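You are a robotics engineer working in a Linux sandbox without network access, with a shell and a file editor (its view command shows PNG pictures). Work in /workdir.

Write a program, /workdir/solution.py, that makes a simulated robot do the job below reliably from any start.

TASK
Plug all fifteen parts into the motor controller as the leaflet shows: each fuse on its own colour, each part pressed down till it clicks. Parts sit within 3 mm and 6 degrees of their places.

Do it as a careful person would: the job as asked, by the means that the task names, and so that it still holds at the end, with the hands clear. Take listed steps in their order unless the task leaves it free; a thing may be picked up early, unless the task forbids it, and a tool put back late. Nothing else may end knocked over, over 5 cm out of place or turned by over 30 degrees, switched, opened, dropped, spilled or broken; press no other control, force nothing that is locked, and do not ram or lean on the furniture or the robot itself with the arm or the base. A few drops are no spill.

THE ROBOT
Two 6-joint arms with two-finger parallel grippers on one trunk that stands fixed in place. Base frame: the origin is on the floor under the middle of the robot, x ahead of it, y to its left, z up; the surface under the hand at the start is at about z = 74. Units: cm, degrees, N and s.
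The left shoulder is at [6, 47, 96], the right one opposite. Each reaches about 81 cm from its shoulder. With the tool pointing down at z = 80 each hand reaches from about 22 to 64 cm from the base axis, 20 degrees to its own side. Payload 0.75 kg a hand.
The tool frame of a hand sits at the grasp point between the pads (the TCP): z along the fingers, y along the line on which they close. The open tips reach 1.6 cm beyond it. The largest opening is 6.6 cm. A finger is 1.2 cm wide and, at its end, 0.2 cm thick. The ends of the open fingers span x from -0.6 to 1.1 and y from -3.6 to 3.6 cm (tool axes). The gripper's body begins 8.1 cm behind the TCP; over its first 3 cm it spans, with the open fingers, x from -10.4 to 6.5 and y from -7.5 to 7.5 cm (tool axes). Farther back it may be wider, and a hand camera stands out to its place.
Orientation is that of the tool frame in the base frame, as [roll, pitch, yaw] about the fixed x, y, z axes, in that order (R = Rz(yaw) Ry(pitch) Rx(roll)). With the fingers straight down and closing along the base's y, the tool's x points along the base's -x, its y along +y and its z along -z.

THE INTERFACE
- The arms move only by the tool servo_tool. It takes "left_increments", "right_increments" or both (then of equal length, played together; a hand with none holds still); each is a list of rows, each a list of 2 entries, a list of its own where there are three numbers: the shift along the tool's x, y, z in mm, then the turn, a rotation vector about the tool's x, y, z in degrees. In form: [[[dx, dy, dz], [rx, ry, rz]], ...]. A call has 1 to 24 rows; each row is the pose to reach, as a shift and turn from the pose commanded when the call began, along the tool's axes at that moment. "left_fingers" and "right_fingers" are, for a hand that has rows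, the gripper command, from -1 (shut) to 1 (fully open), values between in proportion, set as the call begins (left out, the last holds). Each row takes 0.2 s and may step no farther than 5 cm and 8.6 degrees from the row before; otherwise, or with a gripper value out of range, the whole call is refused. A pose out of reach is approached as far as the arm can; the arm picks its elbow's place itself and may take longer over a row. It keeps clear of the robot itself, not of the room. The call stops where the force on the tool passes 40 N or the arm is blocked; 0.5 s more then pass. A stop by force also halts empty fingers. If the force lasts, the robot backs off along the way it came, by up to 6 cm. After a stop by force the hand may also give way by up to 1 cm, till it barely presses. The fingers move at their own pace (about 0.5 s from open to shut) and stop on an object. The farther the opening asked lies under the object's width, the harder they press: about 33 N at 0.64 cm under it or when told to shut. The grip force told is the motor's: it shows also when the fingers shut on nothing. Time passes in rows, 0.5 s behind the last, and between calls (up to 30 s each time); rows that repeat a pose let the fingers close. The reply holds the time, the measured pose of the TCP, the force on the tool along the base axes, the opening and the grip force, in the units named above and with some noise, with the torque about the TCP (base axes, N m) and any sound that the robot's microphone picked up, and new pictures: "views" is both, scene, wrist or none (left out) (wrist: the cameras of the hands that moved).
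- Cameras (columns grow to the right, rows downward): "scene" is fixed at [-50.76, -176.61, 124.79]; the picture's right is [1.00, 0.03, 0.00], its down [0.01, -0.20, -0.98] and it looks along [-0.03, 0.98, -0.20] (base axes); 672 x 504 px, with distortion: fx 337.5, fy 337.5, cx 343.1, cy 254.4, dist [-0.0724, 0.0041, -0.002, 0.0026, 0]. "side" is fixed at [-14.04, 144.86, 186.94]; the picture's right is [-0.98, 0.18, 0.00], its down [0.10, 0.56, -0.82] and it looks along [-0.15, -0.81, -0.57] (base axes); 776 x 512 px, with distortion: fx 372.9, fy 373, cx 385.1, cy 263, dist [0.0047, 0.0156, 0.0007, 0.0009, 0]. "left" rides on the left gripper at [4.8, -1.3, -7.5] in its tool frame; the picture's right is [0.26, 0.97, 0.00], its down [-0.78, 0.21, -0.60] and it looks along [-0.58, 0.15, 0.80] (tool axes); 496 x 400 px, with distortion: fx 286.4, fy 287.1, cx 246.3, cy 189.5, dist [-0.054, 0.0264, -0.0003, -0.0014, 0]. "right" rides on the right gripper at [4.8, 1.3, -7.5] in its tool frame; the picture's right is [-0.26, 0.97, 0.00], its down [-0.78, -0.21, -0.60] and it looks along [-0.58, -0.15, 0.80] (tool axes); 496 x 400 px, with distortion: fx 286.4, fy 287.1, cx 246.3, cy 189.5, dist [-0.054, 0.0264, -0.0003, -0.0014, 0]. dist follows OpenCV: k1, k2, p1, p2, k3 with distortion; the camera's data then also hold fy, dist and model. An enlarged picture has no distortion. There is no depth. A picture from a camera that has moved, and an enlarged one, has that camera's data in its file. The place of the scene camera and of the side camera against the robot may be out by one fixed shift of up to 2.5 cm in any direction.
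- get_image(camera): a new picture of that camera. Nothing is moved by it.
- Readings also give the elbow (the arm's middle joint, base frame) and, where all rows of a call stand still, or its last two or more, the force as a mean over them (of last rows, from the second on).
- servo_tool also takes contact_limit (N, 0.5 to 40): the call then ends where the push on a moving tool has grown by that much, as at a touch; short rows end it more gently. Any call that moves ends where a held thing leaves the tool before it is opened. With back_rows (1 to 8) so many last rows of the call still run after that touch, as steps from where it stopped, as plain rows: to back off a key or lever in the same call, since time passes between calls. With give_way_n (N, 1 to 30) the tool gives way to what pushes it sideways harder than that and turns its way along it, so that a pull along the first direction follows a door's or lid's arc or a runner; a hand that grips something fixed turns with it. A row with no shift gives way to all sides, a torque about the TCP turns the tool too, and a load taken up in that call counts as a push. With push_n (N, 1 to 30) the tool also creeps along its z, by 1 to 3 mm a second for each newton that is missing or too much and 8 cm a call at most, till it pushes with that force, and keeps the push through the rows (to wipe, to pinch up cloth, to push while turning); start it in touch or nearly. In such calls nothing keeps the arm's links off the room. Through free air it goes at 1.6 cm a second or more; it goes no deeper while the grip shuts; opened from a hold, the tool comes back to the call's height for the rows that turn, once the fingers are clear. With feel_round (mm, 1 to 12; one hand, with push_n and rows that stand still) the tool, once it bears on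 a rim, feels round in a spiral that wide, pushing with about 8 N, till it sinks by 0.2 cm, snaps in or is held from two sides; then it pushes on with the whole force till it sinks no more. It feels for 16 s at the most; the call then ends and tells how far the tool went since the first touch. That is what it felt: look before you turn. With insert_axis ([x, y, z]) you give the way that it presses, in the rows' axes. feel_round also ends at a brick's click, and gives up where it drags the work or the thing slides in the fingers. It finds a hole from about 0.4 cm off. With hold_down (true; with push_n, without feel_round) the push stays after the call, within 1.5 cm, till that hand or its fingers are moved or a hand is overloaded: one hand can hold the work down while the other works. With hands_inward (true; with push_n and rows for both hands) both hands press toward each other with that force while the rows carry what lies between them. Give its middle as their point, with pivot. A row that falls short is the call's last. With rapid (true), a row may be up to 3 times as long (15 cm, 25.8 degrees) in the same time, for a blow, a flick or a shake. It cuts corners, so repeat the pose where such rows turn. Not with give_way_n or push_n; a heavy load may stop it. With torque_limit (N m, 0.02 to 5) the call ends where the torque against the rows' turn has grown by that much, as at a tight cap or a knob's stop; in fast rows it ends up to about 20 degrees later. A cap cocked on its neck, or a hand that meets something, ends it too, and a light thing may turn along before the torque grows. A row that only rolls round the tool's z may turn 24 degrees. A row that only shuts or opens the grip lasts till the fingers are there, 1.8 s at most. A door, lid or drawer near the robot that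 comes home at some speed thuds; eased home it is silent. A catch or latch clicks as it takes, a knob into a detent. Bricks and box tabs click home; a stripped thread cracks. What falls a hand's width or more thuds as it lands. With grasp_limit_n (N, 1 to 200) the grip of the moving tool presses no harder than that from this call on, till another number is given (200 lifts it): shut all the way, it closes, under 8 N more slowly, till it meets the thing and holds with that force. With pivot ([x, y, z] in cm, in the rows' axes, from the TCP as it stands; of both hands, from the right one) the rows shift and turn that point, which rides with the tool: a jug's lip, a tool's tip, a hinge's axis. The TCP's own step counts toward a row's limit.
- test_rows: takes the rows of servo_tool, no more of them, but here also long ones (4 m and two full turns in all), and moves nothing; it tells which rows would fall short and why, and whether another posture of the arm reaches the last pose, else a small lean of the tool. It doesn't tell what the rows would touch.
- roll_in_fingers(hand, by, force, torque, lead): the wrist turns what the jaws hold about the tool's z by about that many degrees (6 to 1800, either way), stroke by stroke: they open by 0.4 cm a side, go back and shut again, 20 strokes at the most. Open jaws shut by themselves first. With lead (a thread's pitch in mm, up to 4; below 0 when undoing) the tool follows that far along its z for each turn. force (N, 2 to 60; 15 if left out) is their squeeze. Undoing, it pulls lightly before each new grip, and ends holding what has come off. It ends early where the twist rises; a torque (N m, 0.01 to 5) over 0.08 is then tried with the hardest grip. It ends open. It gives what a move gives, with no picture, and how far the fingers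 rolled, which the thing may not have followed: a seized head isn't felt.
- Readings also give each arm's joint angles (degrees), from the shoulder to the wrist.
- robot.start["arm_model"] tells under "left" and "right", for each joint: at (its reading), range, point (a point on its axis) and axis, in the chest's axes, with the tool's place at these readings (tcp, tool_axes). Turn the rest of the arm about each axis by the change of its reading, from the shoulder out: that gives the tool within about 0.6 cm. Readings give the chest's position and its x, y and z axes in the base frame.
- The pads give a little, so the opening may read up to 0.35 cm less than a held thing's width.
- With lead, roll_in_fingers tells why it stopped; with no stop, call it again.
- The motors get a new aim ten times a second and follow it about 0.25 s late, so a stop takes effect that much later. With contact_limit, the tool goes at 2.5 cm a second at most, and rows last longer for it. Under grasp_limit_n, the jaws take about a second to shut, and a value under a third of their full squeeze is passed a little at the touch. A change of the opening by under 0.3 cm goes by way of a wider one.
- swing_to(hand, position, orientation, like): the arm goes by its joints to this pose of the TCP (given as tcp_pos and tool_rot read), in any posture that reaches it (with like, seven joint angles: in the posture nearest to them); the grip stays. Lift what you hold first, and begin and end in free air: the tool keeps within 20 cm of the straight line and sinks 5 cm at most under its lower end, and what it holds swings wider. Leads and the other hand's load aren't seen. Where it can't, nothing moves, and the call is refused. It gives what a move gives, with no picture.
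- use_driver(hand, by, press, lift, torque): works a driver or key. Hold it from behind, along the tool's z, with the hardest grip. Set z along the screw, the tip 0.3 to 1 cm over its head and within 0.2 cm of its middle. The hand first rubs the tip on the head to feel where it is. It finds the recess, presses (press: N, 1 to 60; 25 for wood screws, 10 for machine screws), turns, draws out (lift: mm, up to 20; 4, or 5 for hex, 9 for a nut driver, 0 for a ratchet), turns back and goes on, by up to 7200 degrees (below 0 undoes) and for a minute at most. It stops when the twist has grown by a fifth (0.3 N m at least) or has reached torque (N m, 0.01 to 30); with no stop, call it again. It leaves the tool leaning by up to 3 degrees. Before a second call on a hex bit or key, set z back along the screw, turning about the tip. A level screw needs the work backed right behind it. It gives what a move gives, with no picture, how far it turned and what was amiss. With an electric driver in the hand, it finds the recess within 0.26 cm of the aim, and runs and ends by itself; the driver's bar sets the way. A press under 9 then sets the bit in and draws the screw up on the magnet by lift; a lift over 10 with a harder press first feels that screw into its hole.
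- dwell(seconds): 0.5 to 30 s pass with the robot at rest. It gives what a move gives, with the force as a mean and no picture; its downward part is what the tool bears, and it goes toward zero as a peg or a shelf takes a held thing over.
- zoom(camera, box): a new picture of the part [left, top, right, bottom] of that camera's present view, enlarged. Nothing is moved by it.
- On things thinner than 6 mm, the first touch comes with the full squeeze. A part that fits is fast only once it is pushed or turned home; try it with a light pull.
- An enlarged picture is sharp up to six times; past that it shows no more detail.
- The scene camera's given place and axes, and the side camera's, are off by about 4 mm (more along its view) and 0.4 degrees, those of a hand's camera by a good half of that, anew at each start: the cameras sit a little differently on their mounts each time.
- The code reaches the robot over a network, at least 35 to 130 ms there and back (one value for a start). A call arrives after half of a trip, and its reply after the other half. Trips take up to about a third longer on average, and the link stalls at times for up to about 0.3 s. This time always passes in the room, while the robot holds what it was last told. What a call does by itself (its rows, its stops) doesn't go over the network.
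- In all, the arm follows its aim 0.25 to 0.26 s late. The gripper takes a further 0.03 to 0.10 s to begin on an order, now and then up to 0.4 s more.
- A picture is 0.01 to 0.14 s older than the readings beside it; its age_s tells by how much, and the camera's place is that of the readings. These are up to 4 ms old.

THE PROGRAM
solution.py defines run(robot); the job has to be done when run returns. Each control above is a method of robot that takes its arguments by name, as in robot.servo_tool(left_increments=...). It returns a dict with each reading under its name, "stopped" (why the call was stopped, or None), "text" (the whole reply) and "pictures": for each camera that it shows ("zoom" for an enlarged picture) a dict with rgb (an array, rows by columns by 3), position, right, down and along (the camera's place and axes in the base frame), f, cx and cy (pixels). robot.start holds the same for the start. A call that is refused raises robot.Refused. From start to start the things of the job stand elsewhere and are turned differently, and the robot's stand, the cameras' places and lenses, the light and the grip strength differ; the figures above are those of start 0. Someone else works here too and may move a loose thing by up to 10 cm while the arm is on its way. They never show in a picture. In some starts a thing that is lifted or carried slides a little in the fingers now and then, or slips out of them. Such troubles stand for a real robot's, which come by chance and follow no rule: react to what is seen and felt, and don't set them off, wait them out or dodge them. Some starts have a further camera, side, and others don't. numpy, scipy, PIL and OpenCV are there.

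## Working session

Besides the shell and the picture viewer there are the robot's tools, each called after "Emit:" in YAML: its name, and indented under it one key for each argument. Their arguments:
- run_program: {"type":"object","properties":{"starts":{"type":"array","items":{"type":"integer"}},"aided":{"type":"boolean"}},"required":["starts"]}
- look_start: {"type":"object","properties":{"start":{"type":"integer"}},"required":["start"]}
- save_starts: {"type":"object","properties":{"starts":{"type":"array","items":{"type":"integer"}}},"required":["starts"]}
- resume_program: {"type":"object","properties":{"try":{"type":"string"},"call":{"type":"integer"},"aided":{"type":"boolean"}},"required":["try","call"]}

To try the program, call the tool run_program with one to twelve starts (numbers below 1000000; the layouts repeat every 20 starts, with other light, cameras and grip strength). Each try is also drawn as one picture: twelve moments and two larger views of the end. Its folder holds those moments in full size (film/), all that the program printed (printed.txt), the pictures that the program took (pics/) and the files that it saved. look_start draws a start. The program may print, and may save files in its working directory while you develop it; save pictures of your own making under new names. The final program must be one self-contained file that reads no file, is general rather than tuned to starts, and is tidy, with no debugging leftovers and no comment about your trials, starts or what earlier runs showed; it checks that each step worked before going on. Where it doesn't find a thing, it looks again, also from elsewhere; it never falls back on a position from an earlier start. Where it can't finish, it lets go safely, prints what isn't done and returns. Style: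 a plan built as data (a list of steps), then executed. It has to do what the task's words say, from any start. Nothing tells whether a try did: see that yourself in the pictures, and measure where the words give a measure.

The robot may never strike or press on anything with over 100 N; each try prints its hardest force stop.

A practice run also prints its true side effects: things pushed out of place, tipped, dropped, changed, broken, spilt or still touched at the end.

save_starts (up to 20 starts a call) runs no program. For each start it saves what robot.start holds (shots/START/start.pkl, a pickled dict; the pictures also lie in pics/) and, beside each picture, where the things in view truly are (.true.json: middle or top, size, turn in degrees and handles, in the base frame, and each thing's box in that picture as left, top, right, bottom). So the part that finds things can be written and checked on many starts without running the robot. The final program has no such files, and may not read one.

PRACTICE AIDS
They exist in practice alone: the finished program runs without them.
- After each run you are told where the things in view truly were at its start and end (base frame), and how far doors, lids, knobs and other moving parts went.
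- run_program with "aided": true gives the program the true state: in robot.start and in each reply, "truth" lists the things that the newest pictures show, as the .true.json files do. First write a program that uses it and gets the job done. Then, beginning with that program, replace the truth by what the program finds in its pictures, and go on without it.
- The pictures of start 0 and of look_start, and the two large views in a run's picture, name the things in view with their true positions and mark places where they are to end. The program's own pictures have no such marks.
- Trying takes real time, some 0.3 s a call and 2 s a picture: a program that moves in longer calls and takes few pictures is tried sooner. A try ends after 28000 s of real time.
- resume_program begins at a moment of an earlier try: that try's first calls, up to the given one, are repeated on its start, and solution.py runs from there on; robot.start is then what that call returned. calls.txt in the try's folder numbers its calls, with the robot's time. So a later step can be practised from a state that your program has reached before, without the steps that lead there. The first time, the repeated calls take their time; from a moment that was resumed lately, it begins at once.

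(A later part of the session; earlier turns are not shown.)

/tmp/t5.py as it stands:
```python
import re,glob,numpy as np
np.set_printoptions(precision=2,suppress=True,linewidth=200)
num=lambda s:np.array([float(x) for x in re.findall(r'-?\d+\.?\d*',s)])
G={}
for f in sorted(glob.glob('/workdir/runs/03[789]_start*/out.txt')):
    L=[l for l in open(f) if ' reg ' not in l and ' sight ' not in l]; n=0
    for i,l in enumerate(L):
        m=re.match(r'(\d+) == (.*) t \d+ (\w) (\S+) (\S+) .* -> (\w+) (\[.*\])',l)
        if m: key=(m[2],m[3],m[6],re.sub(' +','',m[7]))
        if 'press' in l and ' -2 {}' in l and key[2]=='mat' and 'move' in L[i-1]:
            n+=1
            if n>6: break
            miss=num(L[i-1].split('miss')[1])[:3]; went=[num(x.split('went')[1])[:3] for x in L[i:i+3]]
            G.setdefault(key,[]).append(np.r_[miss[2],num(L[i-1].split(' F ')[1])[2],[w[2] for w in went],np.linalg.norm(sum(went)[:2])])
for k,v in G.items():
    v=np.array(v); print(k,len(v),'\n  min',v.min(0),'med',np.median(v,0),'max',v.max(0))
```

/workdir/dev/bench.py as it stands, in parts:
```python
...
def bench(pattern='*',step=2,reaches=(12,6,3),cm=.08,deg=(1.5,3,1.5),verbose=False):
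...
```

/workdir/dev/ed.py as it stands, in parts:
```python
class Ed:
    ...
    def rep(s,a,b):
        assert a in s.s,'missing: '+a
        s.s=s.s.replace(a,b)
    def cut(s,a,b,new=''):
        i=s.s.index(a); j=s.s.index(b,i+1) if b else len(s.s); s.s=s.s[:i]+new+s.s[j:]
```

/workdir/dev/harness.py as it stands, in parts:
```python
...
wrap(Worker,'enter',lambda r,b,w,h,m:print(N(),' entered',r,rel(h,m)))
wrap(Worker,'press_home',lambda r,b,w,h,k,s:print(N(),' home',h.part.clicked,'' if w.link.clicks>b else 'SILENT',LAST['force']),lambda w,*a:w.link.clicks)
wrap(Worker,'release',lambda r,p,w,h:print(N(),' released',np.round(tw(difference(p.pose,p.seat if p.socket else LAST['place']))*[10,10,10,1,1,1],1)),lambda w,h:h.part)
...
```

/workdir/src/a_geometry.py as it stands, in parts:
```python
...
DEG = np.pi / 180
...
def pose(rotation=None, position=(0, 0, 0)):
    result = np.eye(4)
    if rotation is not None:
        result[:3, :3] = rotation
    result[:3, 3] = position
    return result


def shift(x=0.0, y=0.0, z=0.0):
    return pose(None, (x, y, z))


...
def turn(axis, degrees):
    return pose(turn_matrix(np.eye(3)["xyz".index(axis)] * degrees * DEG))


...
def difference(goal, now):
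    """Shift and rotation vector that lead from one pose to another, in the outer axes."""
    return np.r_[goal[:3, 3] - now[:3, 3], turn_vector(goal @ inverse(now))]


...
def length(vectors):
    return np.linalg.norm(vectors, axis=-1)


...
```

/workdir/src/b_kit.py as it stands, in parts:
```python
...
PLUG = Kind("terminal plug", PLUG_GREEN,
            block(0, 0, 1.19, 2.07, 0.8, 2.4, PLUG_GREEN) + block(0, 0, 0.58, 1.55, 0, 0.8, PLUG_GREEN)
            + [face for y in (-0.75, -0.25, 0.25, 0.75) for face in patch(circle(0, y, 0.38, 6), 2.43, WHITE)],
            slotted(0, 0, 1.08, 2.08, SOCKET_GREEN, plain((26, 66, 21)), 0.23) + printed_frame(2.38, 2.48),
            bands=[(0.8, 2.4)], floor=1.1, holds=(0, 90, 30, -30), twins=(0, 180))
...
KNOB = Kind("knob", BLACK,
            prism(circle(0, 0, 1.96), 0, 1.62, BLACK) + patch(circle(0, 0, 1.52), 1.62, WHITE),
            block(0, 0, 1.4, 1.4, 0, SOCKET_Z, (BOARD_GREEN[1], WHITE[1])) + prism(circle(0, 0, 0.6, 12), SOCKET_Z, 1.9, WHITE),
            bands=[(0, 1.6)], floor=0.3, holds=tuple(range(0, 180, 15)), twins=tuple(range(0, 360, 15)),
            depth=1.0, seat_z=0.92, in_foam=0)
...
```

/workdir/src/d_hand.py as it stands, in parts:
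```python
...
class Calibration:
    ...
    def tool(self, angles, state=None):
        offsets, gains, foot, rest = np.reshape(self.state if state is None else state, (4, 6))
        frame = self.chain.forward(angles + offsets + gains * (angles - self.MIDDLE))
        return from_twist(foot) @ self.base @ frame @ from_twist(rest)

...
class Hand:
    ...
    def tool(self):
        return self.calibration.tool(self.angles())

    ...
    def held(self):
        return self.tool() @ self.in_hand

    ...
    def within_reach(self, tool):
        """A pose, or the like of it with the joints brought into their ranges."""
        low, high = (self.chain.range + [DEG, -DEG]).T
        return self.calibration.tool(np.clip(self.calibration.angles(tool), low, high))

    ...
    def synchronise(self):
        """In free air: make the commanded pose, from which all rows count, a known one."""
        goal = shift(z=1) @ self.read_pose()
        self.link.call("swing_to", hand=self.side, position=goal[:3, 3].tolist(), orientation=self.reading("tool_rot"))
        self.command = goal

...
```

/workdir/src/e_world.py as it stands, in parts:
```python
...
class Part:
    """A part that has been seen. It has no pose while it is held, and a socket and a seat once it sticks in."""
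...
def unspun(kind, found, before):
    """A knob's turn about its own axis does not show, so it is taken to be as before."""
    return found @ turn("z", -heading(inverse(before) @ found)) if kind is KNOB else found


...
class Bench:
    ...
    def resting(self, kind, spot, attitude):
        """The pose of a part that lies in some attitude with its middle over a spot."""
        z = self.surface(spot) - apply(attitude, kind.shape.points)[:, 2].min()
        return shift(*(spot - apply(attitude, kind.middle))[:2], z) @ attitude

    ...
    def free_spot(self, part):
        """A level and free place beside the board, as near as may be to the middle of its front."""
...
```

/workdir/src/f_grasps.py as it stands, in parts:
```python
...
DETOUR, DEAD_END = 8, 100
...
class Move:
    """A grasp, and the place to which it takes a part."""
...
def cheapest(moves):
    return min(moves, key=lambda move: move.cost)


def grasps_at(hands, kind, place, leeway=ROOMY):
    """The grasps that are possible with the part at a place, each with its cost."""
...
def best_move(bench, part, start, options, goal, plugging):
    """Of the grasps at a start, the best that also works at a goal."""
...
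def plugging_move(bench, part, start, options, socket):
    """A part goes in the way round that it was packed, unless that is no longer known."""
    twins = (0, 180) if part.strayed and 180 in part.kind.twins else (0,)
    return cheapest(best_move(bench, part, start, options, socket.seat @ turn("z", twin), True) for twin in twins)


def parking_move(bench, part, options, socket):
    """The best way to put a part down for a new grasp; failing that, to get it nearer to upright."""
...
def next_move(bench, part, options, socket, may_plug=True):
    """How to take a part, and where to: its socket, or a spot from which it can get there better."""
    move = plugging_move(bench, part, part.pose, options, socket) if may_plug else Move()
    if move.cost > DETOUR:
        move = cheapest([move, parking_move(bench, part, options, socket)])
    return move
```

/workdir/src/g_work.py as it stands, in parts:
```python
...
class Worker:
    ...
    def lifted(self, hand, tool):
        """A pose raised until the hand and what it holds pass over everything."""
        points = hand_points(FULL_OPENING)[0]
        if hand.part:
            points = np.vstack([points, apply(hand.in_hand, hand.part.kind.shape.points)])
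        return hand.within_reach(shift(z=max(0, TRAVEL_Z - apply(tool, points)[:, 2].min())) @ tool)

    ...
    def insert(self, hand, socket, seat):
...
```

```bash
cd /workdir && cat dev/stats.py | head -40; python3 dev/stats.py '03[789]'; python3 dev/stats.py '03[89]' MOTOR | cut -c1-200 | head -80
```

```text
# per insertion: grasp, cost, hovers, entries, largest slip while pressing
import glob,re,sys,numpy as np
from collections import defaultdict
D=defaultdict(list)
num=lambda s:[float(x) for x in re.findall(r'-?\d+\.?\d*',s)]
for f in sorted(glob.glob('/workdir/runs/%s_*/out.txt'%sys.argv[1])):
    cur=None
    for l in open(f):
        m=re.match(r'(\d+) == (.*) t \d+ (\w) (\S+) (\S+) .* -> (\w+) .* c(\d+)',l)
        if m:
            cur=dict(run=f[15:17]+'/'+f.split('start')[1][:-8],g=m[3]+m[4]+'/'+m[5],c=int(m[7]),ent='',slip=0,turn=0,t='',on=False)
            if m[6]=='seat': D[m[2]].append(cur)
        if not cur: continue
        if ' entered ' in l: cur['ent']+='+' if 'True' in l else '-'; cur['on']='True' in l; cur['s']=np.zeros(6)
        if '> seen' in l and cur['on']:
            cur['s']+=num(l.split('slip')[1]); cur['slip']=max(cur['slip'],np.linalg.norm(cur['s'][:3])); cur['turn']=max(cur['turn'],np.linalg.norm(cur['s'][3:]))
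        if ' home False' in l: cur['ent']+='!'
        if l.startswith('While'): cur['t']+='['+l.split(': ')[1].strip()[-22:]+']'
for k,v in D.items():
    if len(sys.argv)>2 and not re.match(sys.argv[2],k):
        print(k,len(v),'slip %.1f/%.1f turn %.1f/%.1f'%(np.median([c['slip'] for c in v]),max(c['slip'] for c in v),np.median([c['turn'] for c in v]),max(c['turn'] for c in v)),' '.join('%s:%s%s'%(c['run'],c['ent'],c['t']) for c in v if c['ent']!='+' or c['t']))
    else: print(k,' | '.join('%s %s c%d %s %.1f %.0f%s'%(c['run'],c['g'],c['c'],c['ent'],c['slip'],c['turn'],c['t']) for c in v))
MOTOR 1 37/29 l0/40 c3 + 0.5 4 | 37/30 l0/40 c3 + 1.1 1 | 37/31 l0/40 c3 + 0.3 1 | 37/32 l0/40 c3 + 0.4 1 | 37/33 l0/40 c2 + 1.0 1 | 37/34 l0/40 c2 + 0.6 2 | 37/35 l0/40 c2 + 0.8 1 | 37/36 l0/40 c3 + 0.2 1 | 38/37 l-30/35 c4 + 0.9 2 | 38/38 l0/40 c4 + 0.4 3 | 38/39 l0/40 c2 + 0.2 1 | 38/40 l0/40 c3 + 1.5 1 | 38/41 l-30/35 c4 + 0.9 3[wrongly in the fingers] | 38/41 l150/35 c5  0.0 0[terminal plug is stuck] | 38/41 l150/35 c5  0.0 0[take the terminal plug] | 38/41 l-30/40 c6  0.0 0[d in row 3 (left hand)][d in row 3 (left hand)][d in row 3 (left hand)][d in row 3 (left hand)][d in row 3 (left hand)][d in row 4 (left hand)][d in row 3 (left hand)][d in row 3 (left hand)][d in row 3 (left hand)][d in row 3 (left hand)] | 38/42 l0/40 c2 + 0.2 1 | 38/43 l0/40 c2 + 1.1 4 | 38/44 l0/40 c2 + 0.2 0 | 39/41 l0/45 c5 + 1.5 2 | 39/43 l0/40 c2 + 0.4 1 | 39/45 l0/40 c2 + 0.2 1 | 39/46 l0/40 c4 + 0.2 1 | 39/47 l0/40 c3 + 2.1 4 | 39/48 l0/40 c2 + 2.2 6 | 39/49 l0/40 c3 + 2.5 3 | 39/50 l0/40 c3 + 0.2 1 | 39/51 l0/40 c2 + 0.6 2 | 39/52 l0/40 c3 + 0.2 1 | 39/53 l0/40 c2 + 0.5 2 | 39/54 l0/40 c2 + 0.8 3
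MOTOR 2 37/29 l0/50 c11 + 0.1 0 | 37/30 l0/50 c11 + 0.2 0 | 37/31 l0/50 c9 + 0.6 2 | 37/32 l0/50 c9 + 0.5 1 | 37/33 l0/50 c9 + 0.8 3 | 37/34 l0/50 c8 + 0.6 1 | 37/35 l0/50 c9 + 0.3 1 | 37/36 l0/50 c10 + 0.2 2 | 38/37 l0/55 c13  0.0 0[ turned in the fingers] | 38/37 l0/55 c12 + 0.3 1 | 38/38 l0/50 c12 + 8.5 17 | 38/39 l0/50 c8 + 0.1 0 | 38/40 l0/50 c11 + 1.7 6[t at the terminal plug] | 38/42 l0/50 c8 + 1.4 6 | 38/43 l0/50 c8 + 0.2 1 | 38/44 l0/50 c8 + 0.2 1 | 39/43 l0/50 c8 + 0.4 1 | 39/45 l0/50 c9 + 1.0 4 | 39/46 l0/50 c11 + 0.9 3 | 39/47 l0/50 c9 + 0.1 1 | 39/48 l0/50 c9 + 0.5 1 | 39/49 l0/50 c11 + 0.9 4 | 39/50 l0/50 c10 + 4.2 3 | 39/51 l0/50 c9 -+ 4.2 19[and cannot reach there] | 39/52 l0/50 c10 + 2.0 9 | 39/53 l0/50 c9 + 0.1 3 | 39/54 l0/50 c8 + 1.3 5
MOTOR 3 37/29 r30/50 c14 + 1.3 4 | 37/30 r30/50 c14 + 1.1 3 | 37/31 r30/50 c14 + 0.7 3 | 37/32 r30/50 c14 + 1.4 3 | 37/33 r30/45 c9 + 0.6 2 | 37/34 r30/45 c9 -+ 0.4 1 | 37/35 r30/50 c14 + 0.4 1 | 37/36 r30/45 c10 + 0.5 1 | 38/37 r30/45 c10 + 0.6 2 | 38/38 r30/50 c14 + 1.1 4 | 38/39 r30/50 c14 + 0.2 0 | 38/40 r30/50 c14 + 0.7 2 | 38/42 r30/50 c14 + 0.8 3 | 38/43 r30/45 c10 + 1.7 5 | 38/44 r30/50 c14 + 0.9 3 | 39/45 r30/50 c17 + 1.4 3 | 39/46 r30/50 c17 + 1.0 3 | 39/47 r30/45 c14 + 0.7 2 | 39/48 r30/45 c13 + 0.1 0 | 39/49 r30/45 c13 + 2.7 6 | 39/50 r30/50 c17 + 0.2 1 | 39/51 r30/50 c17 + 0.6 2 | 39/52 r30/50 c17 + 0.5 3 | 39/53 r30/45 c12 + 0.3 1 | 39/54 r30/45 c12 + 0.6 2
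RELAY 1 37/29 r0/50 c6 + 0.2 0 | 37/30 r0/50 c8  0.0 0[ turned in the fingers] | 37/30 r0/50 c7 + 0.4 1 | 37/31 r0/50 c8 + 0.3 1 | 37/32 r0/50 c7 + 0.7 1 | 37/33 r0/45 c6 + 0.2 1 | 37/34 r0/45 c5 + 0.2 1 | 37/35 r0/50 c6 + 0.1 0 | 37/36 r0/50 c7 + 0.4 0 | 38/37 r0/50 c7 + 0.1 0 | 38/38 r0/50 c8 + 0.2 1 | 38/39 r0/50 c7 + 0.2 0 | 38/40 r0/50 c8 + 0.1 0 | 38/42 r0/45 c6 + 0.1 0 | 38/43 r0/50 c6  0.0 0[ay is not where it was] | 38/43 r180/-50 c7 + 0.2 0 | 38/44 r0/50 c9 + 0.2 0 | 39/45 r0/50 c9  0.0 0[ay is not where it was] | 39/45 r0/50 c10 + 0.4 1 | 39/46 r0/50 c9 + 0.2 0 | 39/47 r0/50 c7 + 0.2 0 | 39/48 r0/50 c6 + 0.1 0 | 39/49 r0/50 c6 + 0.6 1 | 39/50 r0/50 c7 + 0.4 1 | 39/51 r0/50 c8 + 0.1 0 | 39/52 r0/50 c8 + 0.1 0 | 39/53 r0/45 c5 + 0.2 0 | 39/54 r0/45 c6 + 0.2 0
RELAY 2 37/29 r0/35 c1 + 0.1 1 | 37/30 r0/40 c2 + 0.1 0 | 37/31 r0/40 c2 + 0.2 0 | 37/32 r0/35 c1  0.0 0[ay is not where it was] | 37/32 r0/35 c1 + 0.6 1 | 37/33 r0/35 c1 + 0.2 1 | 37/34 r0/35 c1 + 0.2 1 | 37/35 r0/35 c1 -+ 0.1 0 | 37/36 r0/35 c1 + 0.3 0 | 38/37 r0/35 c1 + 0.2 0 | 38/38 r0/40 c2 + 0.1 0 | 38/39 r0/35 c1 + 0.2 1 | 38/40 r0/40 c2 + 0.1 0 | 38/42 r0/35 c1 + 0.1 0 | 38/43 r0/35 c1 + 0.1 0 | 38/44 r0/40 c2 + 0.1 0 | 39/45 r0/40 c2 + 0.2 0 | 39/46 r0/40 c2 + 0.1 0 | 39/47 r0/35 c1 + 0.2 1 | 39/48 r0/35 c1 + 0.2 1 | 39/49 r0/35 c1 + 0.8 2 | 39/50 r0/35 c1 + 0.1 0 | 39/51 r0/40 c2 + 0.2 0 | 39/52 r0/35 c1  0.0 0[ay is not where it was] | 39/52 r180/35 c1 + 0.1 0 | 39/53 r0/35 c1 + 0.1 0 | 39/54 r0/35 c1 + 0.2 0
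DRIVER 1 37/29 l0/25 c0 + 0.5 2 | 37/30 l0/25 c0 + 0.3 1 | 37/31 l0/25 c0 + 0.4 2 | 37/32 l0/25 c0 + 0.5 1 | 37/33 l0/25 c0 + 0.4 1 | 37/34 l0/25 c0 + 0.3 0 | 37/35 l0/25 c0 + 0.4 1 | 37/36 l0/25 c0 + 0.2 1 | 38/37 l0/30 c0 + 0.3 1 | 38/38 l0/25 c0 + 0.5 2 | 38/39 l0/25 c0 + 0.5 2 | 38/40 l0/25 c0 + 0.4 1 | 38/42 l0/25 c0 + 1.1 2 | 38/43 l0/25 c0 + 0.4 1 | 38/44 l0/25 c0 + 0.3 1 | 39/45 l0/25 c0 + 0.2 1 | 39/46 l0/25 c0 + 0.4 1 | 39/47 l0/25 c0 + 0.2 1 | 39/48 l0/25 c0 + 0.4 1 | 39/49 l0/25 c0 + 0.9 2 | 39/50 l0/25 c0 + 0.4 1 | 39/51 l0/25 c0 + 0.3 0 | 39/52 l0/25 c0 + 0.5 1 | 39/53 l0/25 c0 + 0.2 1 | 39/54 l0/25 c0 + 0.5 1
DRIVER 2 37/29 l0/35 c2 + 0.4 2 | 37/30 l0/35 c2 + 0.4 2 | 37/31 l0/35 c2 + 0.4 2 | 37/32 l0/35 c2 + 0.6 2 | 37/33 l0/35 c2 + 0.5 1 | 37/34 l0/35 c2 + 0.9 1 | 37/35 l0/35 c2 + 0.2 1 | 37/36 l0/35 c2 + 0.3 1 | 38/37 l0/40 c3 + 0.3 1 | 38/38 l0/40 c2 + 0.3 1 | 38/39 l0/35 c2 + 0.4 1 | 38/40 l0/35 c2 + 0.3 1 | 38/42 l0/35 c2 + 0.4 1 | 38/43 l0/35 c2 + 0.3 1 | 38/44 l0/35 c2 + 0.8 2 | 39/45 l0/35 c2 + 0.5 2 | 39/46 l0/40 c2 + 0.4 1 | 39/47 l0/35 c2 + 0.4 1 | 39/48 l0/35 c2 + 0.3 1 | 39/49 l0/35 c2 + 0.9 2 | 39/50 l0/35 c2 + 0.5 1 | 39/51 l0/35 c2 -+ 0.3 1 | 39/52 l0/35 c2 + 0.3 1 | 39/53 l0/35 c2 + 0.4 1 | 39/54 l0/35 c2 + 0.4 1
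DRIVER 3 37/29 l0/50 c9 + 0.2 1 | 37/30 l0/50 c9 + 0.6 1 | 37/31 l0/50 c8  0.0 0[id not take the driver] | 37/31 l0/50 c9 + 0.3 0 | 37/32 l0/50 c8 + 0.2 1 | 37/33 l0/50 c8 + 0.4 1 | 37/34 l0/45 c7 + 0.3 1 | 37/35 l0/50 c8 + 0.3 0 | 37/36 l0/50 c9 + 0.4 1 | 38/37 l0/50 c11 + 0.2 1 | 38/38 l0/50 c10 + 0.2 1 | 38/39 l0/45 c7  0.0 0[id not take the driver] | 38/39 l0/45 c8 + 0.4 1 | 38/40 l0/50 c10 + 0.3 1 | 38/42 l0/45 c7 + 0.3 1 | 38/43 l0/45 c7 + 0.2 1 | 38/44 l0/45 c7 -+ 0.3 1 | 39/45 l0/45 c7 + 0.3 1 | 39/46 l0/50 c10 + 0.5 2 | 39/47 l0/50 c8 + 0.2 1 | 39/48 l0/45 c8  0.0 0[id not take the driver] | 39/48 l0/45 c8 + 0.5 1 | 39/49 l0/50 c9 + 0.4 1 | 39/50 l0/50 c9 + 0.2 1 | 39/51 l0/45 c8 + 0.2 0 | 39/52 l0/50 c8 + 0.4 1 | 39/53 l0/50 c8 + 0.4 1 | 39/54 l0/45 c7 + 0.5 1
10 A 37/29 r0/35 c3 -+ 0.3 0 | 37/30 r0/40 c3 + 1.1 5 | 37/31 r0/40 c3 + 0.3 1 | 37/32 r0/40 c3 + 0.3 1 | 37/33 r0/35 c3 + 0.2 0 | 37/34 r0/35 c3 + 0.5 1 | 37/35 r0/35 c3 + 0.1 0 | 37/36 r0/35 c3 + 0.1 1 | 38/37 r0/35 c3 + 0.3 1 | 38/38 r0/40 c3 + 0.3 1 | 38/39 r0/35 c3 + 0.3 1 | 38/40 r0/40 c3 + 0.1 0 | 38/42 r0/35 c2 -+ 0.9 1 | 38/43 r0/35 c3 + 0.2 1 | 38/44 r0/40 c3 + 1.2 3 | 39/45 r0/40 c3 + 0.2 1 | 39/46 r0/40 c3 + 0.7 3 | 39/47 r0/40 c3 + 0.2 0 | 39/48 r0/35 c3 + 0.2 1 | 39/49 r0/35 c3 + 0.8 1 | 39/50 r0/40 c3 + 1.3 4 | 39/51 r0/40 c3 + 0.4 1 | 39/52 r0/40 c3 + 0.5 1 | 39/53 r0/35 c3 + 0.3 1 | 39/54 r0/35 c3 + 0.1 1
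15 A 37/29 r0/25 c1 -+ 1.1 3 | 37/30 r0/30 c1 + 0.5 1 | 37/31 r0/30 c1 + 1.3 4 | 37/32 r0/30 c1 + 1.2 3 | 37/33 r0/25 c1 + 0.9 2 | 37/34 r0/25 c1 + 0.3 1 | 37/35 r0/25 c1 + 0.9 1 | 37/36 r0/25 c1 + 0.8 1 | 38/37 r0/25 c1 + 0.4 1 | 38/38 r0/30 c1 + 0.2 1 | 38/39 r0/25 c1 + 0.4 2 | 38/40 r0/30 c1 -+ 0.7 2 | 38/42 r0/25 c1 + 0.9 2 | 38/43 r0/25 c1 -+! 8.3 10[ turned in the fingers] | 38/43 r0/30 c0 +! 0.9 5 | 38/44 r0/30 c1 + 0.1 0 | 39/45 r0/30 c1 + 0.3 1 | 39/46 r0/30 c1 + 0.3 1 | 39/47 r0/25 c1 + 0.1 0 | 39/48 r0/25 c1 --+ 0.2 1 | 39/49 r0/25 c1 + 1.2 3 | 39/50 r0/25 c1 + 1.6 5 | 39/51 r0/30 c1 + 0.5 2 | 39/52 r0/30 c1 + 0.2 1 | 39/53 r0/25 c1 + 0.4 1 | 39/54 r0/25 c1 + 0.3 1
20 A 37/29 r0/25 c0 + 0.4 2 | 37/30 r0/25 c0 + 0.9 4 | 37/31 r0/25 c0 + 0.2 1 | 37/32 r0/25 c0 + 1.4 4 | 37/33 r0/25 c0 + 2.4 9[sits right in 20 A yet] | 37/34 r0/25 c0 + 0.5 0 | 37/35 r0/25 c0 + 1.3 1 | 37/36 r0/25 c0 + 0.7 1 | 38/37 r0/25 c0 + 0.4 1 | 38/38 r0/25 c0 + 0.3 1 | 38/39 r0/25 c0 + 0.6 1 | 38/40 r0/25 c0 + 0.8 3 | 38/42 r0/25 c0 + 0.3 1 | 38/43 r0/25 c0 +! 16.2 37[and cannot reach there] | 38/43 r180/-40 c5  0.0 0[se is not where it was] | 38/43 r180/-45 c5  0.0 0[wrongly in the fingers] | 38/43 r0/0 c3  0.0 0[wrongly in the fingers] | 38/44 r0/25 c0 + 0.1 1 | 39/45 r0/25 c0 + 0.4 1 | 39/46 r0/25 c0 + 0.4 2 | 39/47 r0/25 c0 + 0.3 0 | 39/48 r0/25 c0 + 0.2 1 | 39/49 r0/25 c0 + 0.1 1 | 39/50 r0/25 c0 + 0.5 2 | 39/51 r0/25 c0 + 0.3 1 | 39/52 r0/25 c0 + 0.2 0 | 39/53 r0/25 c0 + 0.2 1 | 39/54 r0/25 c0 + 0.2 1
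PROCESSOR 37/29 l0/30 c0 + 1.1 2 | 37/30 l0/30 c0 -+ 0.2 1 | 37/31 l0/25 c0 + 1.1 2 | 37/32 l0/25 c0 + 5.7 6 | 37/33 l0/25 c0 + 0.1 1 | 37/34 l0/25 c0 + 4.3 4 | 37/35 l0/25 c0 -+ 0.4 1 | 37/36 l0/30 c0 + 4.8 5 | 38/37 l0/30 c0 + 0.5 1 | 38/38 l0/30 c0 + 0.3 0 | 38/39 l0/25 c0 + 0.4 1 | 38/40 l0/30 c0 + 0.3 1 | 38/42 l0/25 c0 + 0.6 1 | 38/44 l0/25 c0 + 0.9 2 | 39/45 l0/25 c0 + 0.3 0 | 39/46 l0/30 c0 + 0.4 0 | 39/47 l0/25 c0 + 0.3 0 | 39/48 l0/25 c0 + 0.6 1 | 39/49 l0/30 c0 +! 12.1 13 | 39/50 l0/25 c0 + 3.9 4 | 39/51 l0/25 c0 + 0.5 1 | 39/52 l0/25 c0 + 0.3 0 | 39/53 l0/25 c0  0.0 0[or is not where it was] | 39/53 l0/35 c2 + 1.0 2 | 39/54 l0/25 c0 + 0.9 2
DISPLAY 37/29 l0/35 c2 + 0.2 1 | 37/30 l0/35 c2 + 0.2 1 | 37/31 l0/35 c2 + 0.3 0 | 37/32 l0/35 c2 + 4.6 3 | 37/33 l0/35 c2 + 0.3 1 | 37/34 l0/35 c2 +! 4.1 9 | 37/35 l0/35 c2 + 0.5 1 | 37/36 l0/35 c2 + 0.7 1 | 38/37 l0/40 c3 + 0.2 0 | 38/38 l0/35 c2 + 0.2 0 | 38/39 l0/35 c2 + 0.1 0 | 38/40 l0/35 c3 + 0.2 0 | 38/42 l0/35 c2 + 0.8 5 | 38/44 l0/35 c2 + 0.2 1 | 39/45 l0/35 c2 + 1.4 5 | 39/46 l0/35 c3 + 0.2 1 | 39/47 l0/35 c2 + 0.3 1 | 39/48 l0/35 c2 + 0.2 1 | 39/49 l0/35 c2 + 3.8 10 | 39/50 l0/35 c2 + 3.8 10 | 39/51 l0/35 c2 + 0.1 0 | 39/52 l0/35 c2 + 0.1 1 | 39/53 l0/35 c2 + 0.5 2 | 39/54 l0/35 c2 + 0.5 1
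SPEED 37/29 l300/40 c2 + 1.1 1 | 37/30 l300/40 c2 + 0.7 2 | 37/31 l300/40 c2 + 0.8 1 | 37/32 l300/40 c2 + 0.6 2 | 37/33 l315/35 c2 + 0.2 1 | 37/34 l300/35 c1 + 0.2 1 | 37/35 l300/40 c2 + 0.5 2 | 37/36 l300/40 c2 + 0.6 1 | 38/37 l315/40 c2 + 0.3 2 | 38/38 l315/40 c2 + 0.2 2 | 38/39 l300/35 c2 + 0.2 1 | 38/40 l300/40 c2 + 0.9 2 | 38/42 l315/35 c1 + 0.2 1 | 38/44 l300/35 c2 + 0.2 1 | 39/45 l300/35 c2 + 0.4 1 | 39/46 l300/40 c2 --+ 1.3 1 | 39/47 l300/40 c2 + 0.4 2 | 39/48 l315/35 c2 + 0.2 1 | 39/49 l300/40 c2 + 0.5 2 | 39/50 l300/40 c2 + 0.5 1 | 39/51 l315/35 c2 + 0.2 1 | 39/52 l300/40 c2 + 0.7 2 | 39/53 l300/40 c2 + 0.7 1 | 39/54 l300/35 c1 + 0.9 1
TORQUE 37/29 r75/25 c0 + 0.2 0 | 37/30 r0/25 c0 + 0.3 2 | 37/31 r0/25 c0 + 0.0 0[e the kit where it was] | 37/32 r0/25 c0 + 1.3 1 | 37/33 r345/25 c0 + 0.1 0 | 37/34 r345/25 c0 + 0.3 0 | 37/35 r0/25 c0 + 0.4 1 | 37/36 r0/25 c0 + 0.5 0 | 38/37 r330/25 c0 + 0.7 7 | 38/38 r0/25 c0 + 0.3 0 | 38/39 r0/25 c0 + 0.2 1 | 38/40 r0/25 c0 + 0.4 1 | 38/42 r0/25 c0 + 0.2 1 | 38/44 r0/25 c0 + 0.3 1 | 39/45 r0/25 c0 + 0.4 1 | 39/46 r0/25 c0 + 0.7 1 | 39/47 r0/25 c0 + 0.3 1 | 39/48 r75/25 c0 + 0.2 1 | 39/49 r330/25 c0 + 0.4 3[and cannot reach there][and cannot reach there][swing_to was refused][swing_to was refused][swing_to was refused] | 39/50 r345/25 c0 + 0.3 1 | 39/51 r0/25 c0 + 0.1 0 | 39/52 r0/25 c0 + 0.3 1 | 39/53 r345/25 c0 + 0.4 0 | 39/54 r345/25 c0 + 0.2 1
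MOTOR 1 38/37 l-30/35 c4 + 0.9 2 | 38/38 l0/40 c4 + 0.4 3 | 38/39 l0/40 c2 + 0.2 1 | 38/40 l0/40 c3 + 1.5 1 | 38/41 l-30/35 c4 + 0.9 3[wrongly in the fingers] | 38/41 l150/35 c5  0.0 0[terminal plug i
MOTOR 2 38/37 l0/55 c13  0.0 0[ turned in the fingers] | 38/37 l0/55 c12 + 0.3 1 | 38/38 l0/50 c12 + 8.5 17 | 38/39 l0/50 c8 + 0.1 0 | 38/40 l0/50 c11 + 1.7 6[t at the terminal plug] | 38/42 l0/50 c8 
MOTOR 3 38/37 r30/45 c10 + 0.6 2 | 38/38 r30/50 c14 + 1.1 4 | 38/39 r30/50 c14 + 0.2 0 | 38/40 r30/50 c14 + 0.7 2 | 38/42 r30/50 c14 + 0.8 3 | 38/43 r30/45 c10 + 1.7 5 | 38/44 r30/50 c14 + 0.9 3 | 39/
RELAY 1 19 slip 0.2/0.6 turn 0.3/0.7 38/43:[ay is not where it was] 39/45:[ay is not where it was]
RELAY 2 18 slip 0.1/0.8 turn 0.3/1.6 39/52:[ay is not where it was]
DRIVER 1 17 slip 0.4/1.1 turn 1.3/1.9 
DRIVER 2 17 slip 0.4/0.9 turn 1.0/2.4 39/51:-+
DRIVER 3 19 slip 0.3/0.5 turn 0.9/1.8 38/39:[id not take the driver] 38/44:-+ 39/48:[id not take the driver]
10 A 17 slip 0.3/1.3 turn 0.9/4.3 38/42:-+
15 A 18 slip 0.4/8.3 turn 0.9/9.8 38/40:-+ 38/43:-+![ turned in the fingers] 38/43:+! 39/48:--+
20 A 20 slip 0.3/16.2 turn 0.6/37.5 38/43:+![and cannot reach there] 38/43:[se is not where it was] 38/43:[wrongly in the fingers] 38/43:[wrongly in the fingers]
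PROCESSOR 17 slip 0.5/12.1 turn 0.8/12.7 39/49:+! 39/53:[or is not where it was]
DISPLAY 16 slip 0.2/3.8 turn 0.7/9.7 
SPEED 16 slip 0.4/1.3 turn 1.4/2.2 39/46:--+
TORQUE 16 slip 0.3/0.7 turn 0.9/7.0 39/49:+[and cannot reach there][and cannot reach there][swing_to was refused][swing_to was refused][swing_to was refused]
```

```bash
cd /workdir && python3 /tmp/t5.py; grep -v " reg \| sight " runs/039_start43/out.txt | sed -n '/^170 ==/,/^214 ==/p' | cut -c1-210 | tail -22
```

```text
('MOTOR 1', 'r', 'mat', '[0.0.0.]') 28 
  min [ 0.17  4.2  -0.01 -0.05 -0.    0.02] med [0.24 6.85 0.06 0.06 0.03 0.15] max [ 0.27 12.3   0.29  0.27  0.25  0.35]
('MOTOR 2', 'r', 'mat', '[0.0.0.]') 26 
  min [ 0.15  4.7  -0.01 -0.03 -0.03  0.  ] med [0.21 6.3  0.04 0.04 0.02 0.09] max [0.25 8.2  0.39 0.23 0.23 0.37]
('RELAY 1', 'l', 'mat', '[0.0.90.]') 12 
  min [ 0.09  3.    0.   -0.05 -0.    0.05] med [0.11 5.35 0.07 0.01 0.02 0.09] max [0.22 9.5  0.18 0.26 0.2  0.25]
('RELAY 2', 'l', 'mat', '[0.0.0.]') 25 
  min [-0.    3.6  -0.01 -0.   -0.01  0.02] med [0.12 4.8  0.03 0.03 0.03 0.11] max [ 0.17 10.    0.29  0.46  0.29  0.48]
('PROCESSOR', 'r', 'mat', '[0.0.0.]') 23 
  min [ 0.14  4.1   0.01 -0.04 -0.18  0.02] med [0.19 6.   0.05 0.02 0.02 0.14] max [0.23 8.6  0.19 0.22 0.22 0.32]
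('RELAY 1', 'l', 'mat', '[0.0.0.]') 13 
  min [ 0.05  3.9   0.   -0.01 -0.02  0.02] med [0.13 4.6  0.03 0.02 0.02 0.08] max [0.19 8.1  0.28 0.36 0.25 0.22]
('RELAY 1', 'r', 'mat', '[0.0.0.]') 1 
  min [ 0.21  7.4   0.    0.04 -0.03  0.04] med [ 0.21  7.4   0.    0.04 -0.03  0.04] max [ 0.21  7.4   0.    0.04 -0.03  0.04]
('MOTOR 3', 'r', 'mat', '[0.0.60.]') 11 
  min [ 0.17  4.1  -0.01  0.02 -0.02  0.04] med [0.2  6.5  0.04 0.04 0.04 0.15] max [0.29 9.1  0.1  0.24 0.1  0.27]
('MOTOR 2', 'l', 'mat', '[-110.30.110.]') 1 
  min [ 0.72 12.5  -0.02  0.13  0.04  0.19] med [ 0.72 12.5  -0.02  0.13  0.04  0.19] max [ 0.72 12.5  -0.02  0.13  0.04  0.19]
('20 A', 'l', 'mat', '[67.70.-68.]') 1 
  min [ 0.09  4.   -0.03  0.01  0.03  0.12] med [ 0.09  4.   -0.03  0.01  0.03  0.12] max [ 0.09  4.   -0.03  0.01  0.03  0.12]
('MOTOR 2', 'r', 'mat', '[0.0.30.]') 5 
  min [0.17 4.5  0.01 0.02 0.03 0.06] med [0.21 7.   0.03 0.05 0.03 0.13] max [0.23 9.6  0.04 0.12 0.08 0.32]
('MOTOR 3', 'r', 'mat', '[-24.88.24.]') 1 
  min [ 0.28  6.8  -0.01  0.03  0.01  0.09] med [ 0.28  6.8  -0.01  0.03  0.01  0.09] max [ 0.28  6.8  -0.01  0.03  0.01  0.09]
('MOTOR 3', 'r', 'mat', '[-23.88.22.]') 1 
  min [0.31 5.9  0.06 0.04 0.21 0.2 ] med [0.31 5.9  0.06 0.04 0.21 0.2 ] max [0.31 5.9  0.06 0.04 0.21 0.2 ]
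('MOTOR 3', 'r', 'mat', '[-22.87.22.]') 1 
  min [0.35 6.7  0.03 0.01 0.11 0.19] med [0.35 6.7  0.03 0.01 0.11 0.19] max [0.35 6.7  0.03 0.01 0.11 0.19]
('RELAY 2', 'l', 'mat', '[0.0.180.]') 1 
  min [0.04 7.6  0.1  0.02 0.08 0.19] med [0.04 7.6  0.1  0.02 0.08 0.19] max [0.04 7.6  0.1  0.02 0.08 0.19]
186   move r [-11.06   0.2    1.92] miss [-0.07  0.06 -0.03 -0.04  0.31  0.4 ] F [-9.5, -10.5, 4.5] op 1.99 24.5 held [-11.18  -0.06  -0.9    0.13   0.3   60.4 ]
188  > seen mm [-1.4  1.2  5.6] rot [-0.1  0.2  0.8] slip [ 0.2  0.1 -0.2 -0.1  0.1 -0.4]
189   move r [-10.74   0.41   1.53] miss [ 0.12  0.14  0.29  0.16 -0.05 -0.11] F [-3.6, -5.1, 4.1] op 1.99 25.4 held [-10.88   0.15  -1.28   0.12  -0.13  59.89]
190   press r -2 {} went [ 0.01  0.06  0.1   0.02  0.12 -0.02] F [-1.7, -1.0, -2.7] op 1.99 24.7 held [-10.87   0.21  -1.18   0.2   -0.03  59.87]
191   press r -2 {'grasp_limit_n': 1} went [ 0.06  0.08  0.24 -0.04  0.09  0.05] F [-6.2, -6.1, -1.3] op 2.06 2.7 held [-10.81   0.29  -0.94   0.2    0.07  59.92]
192   press r -2 {'opening': 3.66} went [ 0.02  0.06  0.1   0.07 -0.05  0.02] F [-4.4, -5.2, -2.2] op 3.67 0.0
193   move r [-10.49   0.68   4.66] miss [ 0.16  0.08  0.19  0.24 -0.38 -0.01] F [4.7, 3.5, -7.6] op 3.67 0.0
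While trying to plug a terminal plug into MOTOR 3: the terminal plug did not stay as it was put
196   press l -2 {'opening': 7.58} went [ 0.02 -0.01  0.01 -0.05 -0.04 -0.11] F [-0.3, 0.6, -2.6] op 6.58 0.0
197   move l [-15.19  13.71   6.7 ] miss [ 0.02 -0.02 -0.13 -0.04 -0.08 -0.15] F [-0.6, -0.2, -7.2] op 6.58 0.1
199   press r -2 {'opening': 4.67} went [ 0.03  0.02 -0.04  0.16 -0.22  0.05] F [10.8, 13.5, -3.3] op 4.69 0.0
200   move r [-10.38   0.77   6.9 ] miss [ 0.16  0.11  0.04  0.1  -0.3  -0.03] F [0.1, 0.9, -8.3] op 4.69 0.2
202   move r [-11.84 -25.87  10.02] miss [0.16 0.13 0.02 0.15 0.01 0.1 ] F [7.8, 3.8, -4.3] op 4.69 0.0
203   move l [-16.74  12.16  20.96] miss [-0.12 -0.11  0.21 -0.16 -0.25 -0.11] F [-0.8, 0.4, -6.5] op 6.58 0.1
204 board [ 0.07 -0.05 -0.1  -0.59  0.22 -0.83]
205   move l [-22.77   6.03  18.27] miss [-0.42  0.03  0.09  0.08  0.18 -0.37] F [-8.7, 12.8, -3.8] op 6.58 0.1
207   move l [-15.5   13.04  12.21] miss [-0.02 -0.01 -0.01  0.22  0.05  0.2 ] F [12.5, -10.0, -2.2] op 6.58 0.1
208  find terminal plug {'anyhow': True} 0.77 [-10.59   0.55  -0.9  -48.57  79.83  45.48]
209   move l [-21.73   7.37  17.28] miss [-0.23  0.04  0.01  0.3   0.07 -0.07] F [-9.7, 13.1, -2.7] op 6.58 0.0
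212   move l [-14.87  14.65  11.37] miss [-0.02  0.08  0.05  0.09  0.02  0.27] F [11.7, -9.9, -2.6] op 6.58 0.1
214  find terminal plug {'anyhow': True} 0.72 [-10.59   0.54  -0.88 -48.18  80.96  45.71]
214 == MOTOR 3 t 260 r 0 110 [-11.   1.] -> mat [-24.  88.  24.] c208
```

```bash
cd /workdir && grep -v " reg \| sight " runs/039_start49/out.txt | sed -n '/== TORQUE/,$p' | cut -c1-330 | tail -n +22 | head -28
```

```text
   # 827 servo_tool t 980.9 | heard: snap
827   press r 17 {} went [ 0.01  0.01 -0.18 -0.19  0.11  0.  ] F [-5.0, -5.7, 7.1] op 1.78 21.7 held [-4.99 -9.84  0.92 -3.26 -5.52  0.18]
828   press r 17 {} went [ 0.01  0.   -0.01 -0.23  0.06 -0.1 ] F [-4.3, -4.7, 8.8] op 1.78 22.1 held [-4.98 -9.85  0.91 -3.49 -5.45  0.09]
830  > seen mm [-0.  -0.1 -9.8] rot [-2.  -3.6  0.1] slip [ 0.1 -0.  -0.5 -0.2  2.4  0.1]
   # 831 servo_tool t 983.9 | heard: pop
831   move r [-4.84 -9.88  2.78] miss [-0.03  0.01  0.01  0.07  0.11 -0.02] F [-1.3, -1.6, -2.4] op 1.78 21.7 held [-5.04 -9.79  0.95  0.07  0.11 -0.02]
831  home True  17
   # 832 servo_tool t 984.9 | heard: snap
832   press r 1 {} went [ 0.01 -0.01 -0.    0.16  0.02 -0.29] F [9.1, 10.2, -0.5] op 1.79 21.7 held [-5.03 -9.8   0.95  0.23  0.14 -0.31]
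833   press r 1 {'grasp_limit_n': 1} went [-0.01  0.   -0.    0.09  0.05 -0.03] F [3.1, 3.8, -0.2] op 1.85 2.5 held [-5.04 -9.79  0.95  0.32  0.19 -0.34]
834   press r 1 {'opening': 3.45} went [ 0.   -0.01 -0.01 -0.01  0.01 -0.01] F [2.8, 3.3, -0.4] op 3.45 0.1
835   move r [-4.84 -9.89  5.14] miss [ 0.    0.01 -0.13 -0.21  0.11 -0.  ] F [0.6, 0.6, -8.2] op 3.45 0.0
837  released [ 0.1 -0.2 -0.1 -0.7 -1.1 -0.3]
   # 838 servo_tool t 990.3 | right hand out of reach, approached as far as the arm can: row 2 (row 2: the arm would meet the other arm; short by 1.5 cm and 0.0 degrees)
While trying to look over the board: the right hand cannot reach there
839   press l -2 {'opening': 7.6} went [ 0.03 -0.03  0.15  0.04  0.02 -0.06] F [-5.6, 5.6, -3.8] op 6.6 0.1
840   move l [-8.89  2.61 10.13] miss [ 0.07 -0.04  0.29  0.06 -0.07 -0.18] F [-12.0, 10.8, -0.1] op 6.6 0.1
   # 842 servo_tool t 994.6 | right hand out of reach, approached as far as the arm can: row 1 (row 1: the arm would meet the other arm; short by 0.3 cm and 0.0 degrees)
While trying to look over the board: the right hand cannot reach there
843   press l -2 {'opening': 7.6} went [-0.01  0.04  0.07  0.2   0.03 -0.09] F [-7.1, 6.1, -4.2] op 6.6 0.1
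844   move l [-9.09  2.9  10.12] miss [ 0.05 -0.02  0.07  0.04 -0.12  0.08] F [-3.9, 3.8, -2.0] op 6.6 0.2
While trying to take the hands clear: swing_to was refused: it found no way there; nothing moved
845   press l -2 {'opening': 7.6} went [-0.01  0.04 -0.    0.12  0.   -0.06] F [3.2, -2.0, -2.1] op 6.6 0.1
846   move l [-9.11  2.91 10.14] miss [ 0.   -0.02  0.02 -0.09  0.02  0.04] F [0.4, -0.4, -0.5] op 6.6 0.1
While trying to take the hands clear: swing_to was refused: it found no way there; nothing moved
847   press l -2 {'opening': 7.6} went [-0.02 -0.02  0.01  0.05 -0.01  0.09] F [6.3, -5.8, -3.0] op 6.6 0.1
848   move l [-9.13  2.87 10.17] miss [-0.01 -0.01  0.02 -0.02 -0.03 -0.01] F [1.0, 0.2, -0.7] op 6.6 0.1
While trying to take the hands clear: swing_to was refused: it found no way there; nothing moved
```

```bash
cd /workdir && cp -r src /tmp/src_039 && cat > /tmp/p1.py <<'EOF'
import sys; sys.path.insert(0,'/workdir/dev')
from ed import Ed
with Ed('b') as e:
    e.rep('("MOTOR 1", PLUG, 5.6, 9.2), ("MOTOR 2", PLUG, 5.6, 5.0), ("MOTOR 3", PLUG, 5.6, 0.8),','("MOTOR 3", PLUG, 5.6, 0.8), ("MOTOR 2", PLUG, 5.6, 5.0), ("MOTOR 1", PLUG, 5.6, 9.2),')
    e.rep('holds=tuple(range(0, 180, 15)), twins','holds=(0, 45, 90, 135), twins')
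with Ed('d') as e:
    e.rep('"""The robot, its newest readings, and the count of clicks that it has heard."""','"""The robot, its newest readings, and whether the last latch that it heard went in or came out."""')
    e.rep('self.robot, self.readings, self.clicks = robot, dict(robot.start), 0','self.robot, self.readings, self.latch = robot, dict(robot.start), None')
    e.rep('''        self.clicks += any(sound in str(reply.get("heard")) for sound in ("snap", "click"))
''','''        for sound, latch in (("snap", "in"), ("click", "in"), ("pop", "out")):
            if sound in str(reply.get("heard")):
                self.latch = latch
''')
with Ed('e') as e:
    e.rep('''        part = Part(kind, found, strayed=True)
''','''        found = unspun(kind, found, np.eye(4))
        part = Part(kind, found, strayed=True)
''')
with Ed('f') as e:
    e.rep('DETOUR, DEAD_END = 8, 100','DETOUR = 8')
    e.rep('''        unusual = 3 * (self.kind is not KNOB and self.yaw % 180 != 0) + 3 * self.kind.bands.index(self.band)
        return (((lean - 25) / 18) ** 2 + 20 * tool[2, 1] ** 2 + 2 * (tool[2, 0] > 0) + unusual
''','''        unusual = 2 * (self.kind is not KNOB and self.yaw % 180 != 0) + 3 * self.kind.bands.index(self.band)
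        crossing = 3 * max(self.hand.sign * tool[1, 2], 0)
        return (((lean - 25) / 18) ** 2 + 20 * tool[2, 1] ** 2 + 2 * (tool[2, 0] > 0) + unusual + crossing
''')
    e.rep('return min(moves, key=lambda move: move.cost)','return min(moves, key=lambda move: move.cost, default=Move())')
    e.cut('def parking_move(','def next_move(','''def parking_move(bench, part, options, socket):
    """The best way to put a part down for a new grasp. If it has to be, further such stops follow."""
    kind, spot = part.kind, bench.free_spot(part)
    as_it_lies = (pose(part.pose[:3, :3]),) if part.strayed and part.pose is not None else ()
    places = [bench.resting(kind, spot, turn("z", yaw) @ attitude)
              for attitude in kind.rests + as_it_lies for yaw in range(0, 360, 30)]
    stops = [(place, grasps_at(bench.hands, kind, place)) for place in places]
    costs = [plugging_move(bench, part, *stop, socket).cost for stop in stops]

    def moves(start, grasps):
        for place, cost in zip(places, costs):
            if cost < np.inf:
                move = best_move(bench, part, start, grasps, place, False)
                yield Move(move.cost + DETOUR * (2 - place[2, 2]) + cost, move.grasp, place)

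    for _ in range(3):
        move = cheapest(moves(part.pose, options))
        if move.grasp or not options:
            break
        costs = [cost if cost < np.inf else cheapest(moves(*stop)).cost for stop, cost in zip(stops, costs)]
    return move


''')
with Ed('g') as e:
    e.rep('''        part, clicks, times_down = hand.part, self.link.clicks, 0
''','''        part, times_down, self.link.latch = hand.part, 0, None
''')
    e.rep('if self.link.clicks > clicks:','if self.link.latch == "in":')
    e.rep('''        hand.move(shift(z=2.5) @ hand.tool(), speed=5)
''','''        hand.move(shift(z=2.5) @ hand.tool(), speed=5)
        part.clicked &= self.link.latch != "out"
''')
    e.rep('''        """Set a part upright that leans in its socket."""
        upright = pose(hand.part.seat[:3, :3], hand.held()[:3, 3])
        if length(difference(upright, hand.held())) > 2 * DEG:''','''        """Set a part upright that leans in its socket. A knob cannot lean on its shaft."""
        upright = pose(hand.part.seat[:3, :3], hand.held()[:3, 3])
        if hand.part.kind is not KNOB and length(difference(upright, hand.held())) > 2 * DEG:''')
    e.rep('''        """After a trouble: get both hands into free air, and see where the board is."""
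        for hand in self.hands:
''','''        """After a trouble: get both hands into free air, the upper one first, and see where the board is."""
        for hand in sorted(self.hands, key=lambda each: -each.tool()[2, 3]):
''')
    e.rep('''            hand.move(self.lifted(hand, hand.tool()), speed=6)
            hand.synchronise()
''','''            above = self.lifted(hand, hand.tool())
            hand.move(above, hand.within_reach(shift(0, 5 * hand.sign, 3) @ above), speed=6)
        for hand in self.hands:
            hand.synchronise()
''')
EOF
python3 /tmp/p1.py; cat dev/ed.py; grep -n "def next_move" -B3 src/f_grasps.py
sed -i "s/'' if w.link.clicks>b else 'SILENT',LAST\['force'\]),lambda w,\*a:w.link.clicks)/'' if w.link.latch=='in' else 'SILENT',LAST['force']))/" dev/harness.py; grep -n "press_home" dev/harness.py; cat dev/e12.py; grep -n clicks dev/*.py | cut -c1-160
```

```text
class Ed:
    def __init__(s,f): s.p='/workdir/'+(f if '/' in f else __import__('glob').glob('src/%s*.py'%f,root_dir='/workdir')[0]); s.s=open(s.p).read()
    def __enter__(s): return s
    def __exit__(s,t,*a):
        if not t: open(s.p,'w').write(s.s)
    def rep(s,a,b):
        assert a in s.s,'missing: '+a
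        s.s=s.s.replace(a,b)
    def cut(s,a,b,new=''):
        i=s.s.index(a); j=s.s.index(b,i+1) if b else len(s.s); s.s=s.s[:i]+new+s.s[j:]
176-    return move
177-
178-
179:def next_move(bench, part, options, socket, may_plug=True):
51:wrap(Worker,'press_home',lambda r,b,w,h,k,s:print(N(),' home',h.part.clicked,'' if w.link.latch=='in' else 'SILENT',LAST['force']))
# recovery after deliberate drops
def experiment(robot):
    rng=np.random.default_rng(int(abs(robot.start['left_wrist_force'][0])*100+robot.start['left_tcp_pos'][2]*100))
    w=Worker(robot); b=w.bench; arm=[False]; inner=Worker.bring
    def bring(w,h,place):
        if arm[0]:
            arm[0]=False; b.go_by(BOARD); w.stand_aside(w.other(h)); goal=shift(z=1.4)@place@inverse(h.in_hand); share=rng.uniform(0,1.3)
            if share<1: goal=between(w.lifted(h,h.tool()),w.lifted(h,goal),share)
            w.travel(h,goal); h.press([0]*3,opening=h.reading('opening')+1.0); h.move(shift(z=1.5)@h.tool()); h.press([0]*3,opening=0); print('While testing: DROP %.1f #%d'%(share,N()))
        inner(w,h,place)
    Worker.bring=bring
    for s in PLAN[:4]: attempt(w,s)
    steps=PLAN[4:19]; groups=[steps[0:3],steps[3:5],steps[5:8],steps[8:11],steps[11:13],steps[13:15]]
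    for g in groups:
        s=g[rng.integers(len(g))]; arm[0]=True; ok=attempt(w,s); builtins.print(s.what,ok)
        if not ok:
            lost=SOCKETS.pop(s.arguments[0])
            try:
                w.recover(); w.troubled=False; w.holder() and w.lay_down(w.holder())
            except Trouble: pass
            c=[p for p in b.parts if p.kind is lost.kind]
            if len(c)>sum(k.kind is lost.kind for k in SOCKETS.values()): b.parts.remove(max(c,key=lambda p:p.strayed))
    attempt(w,LAST_STEP)
dev/harness.py:61:    builtins.print('calls',len(LOG),'real',round(time.time()-t0),'cpu',round(time.process_time()),'clicks',sum('snap' in str(r.get('heard')) f
```

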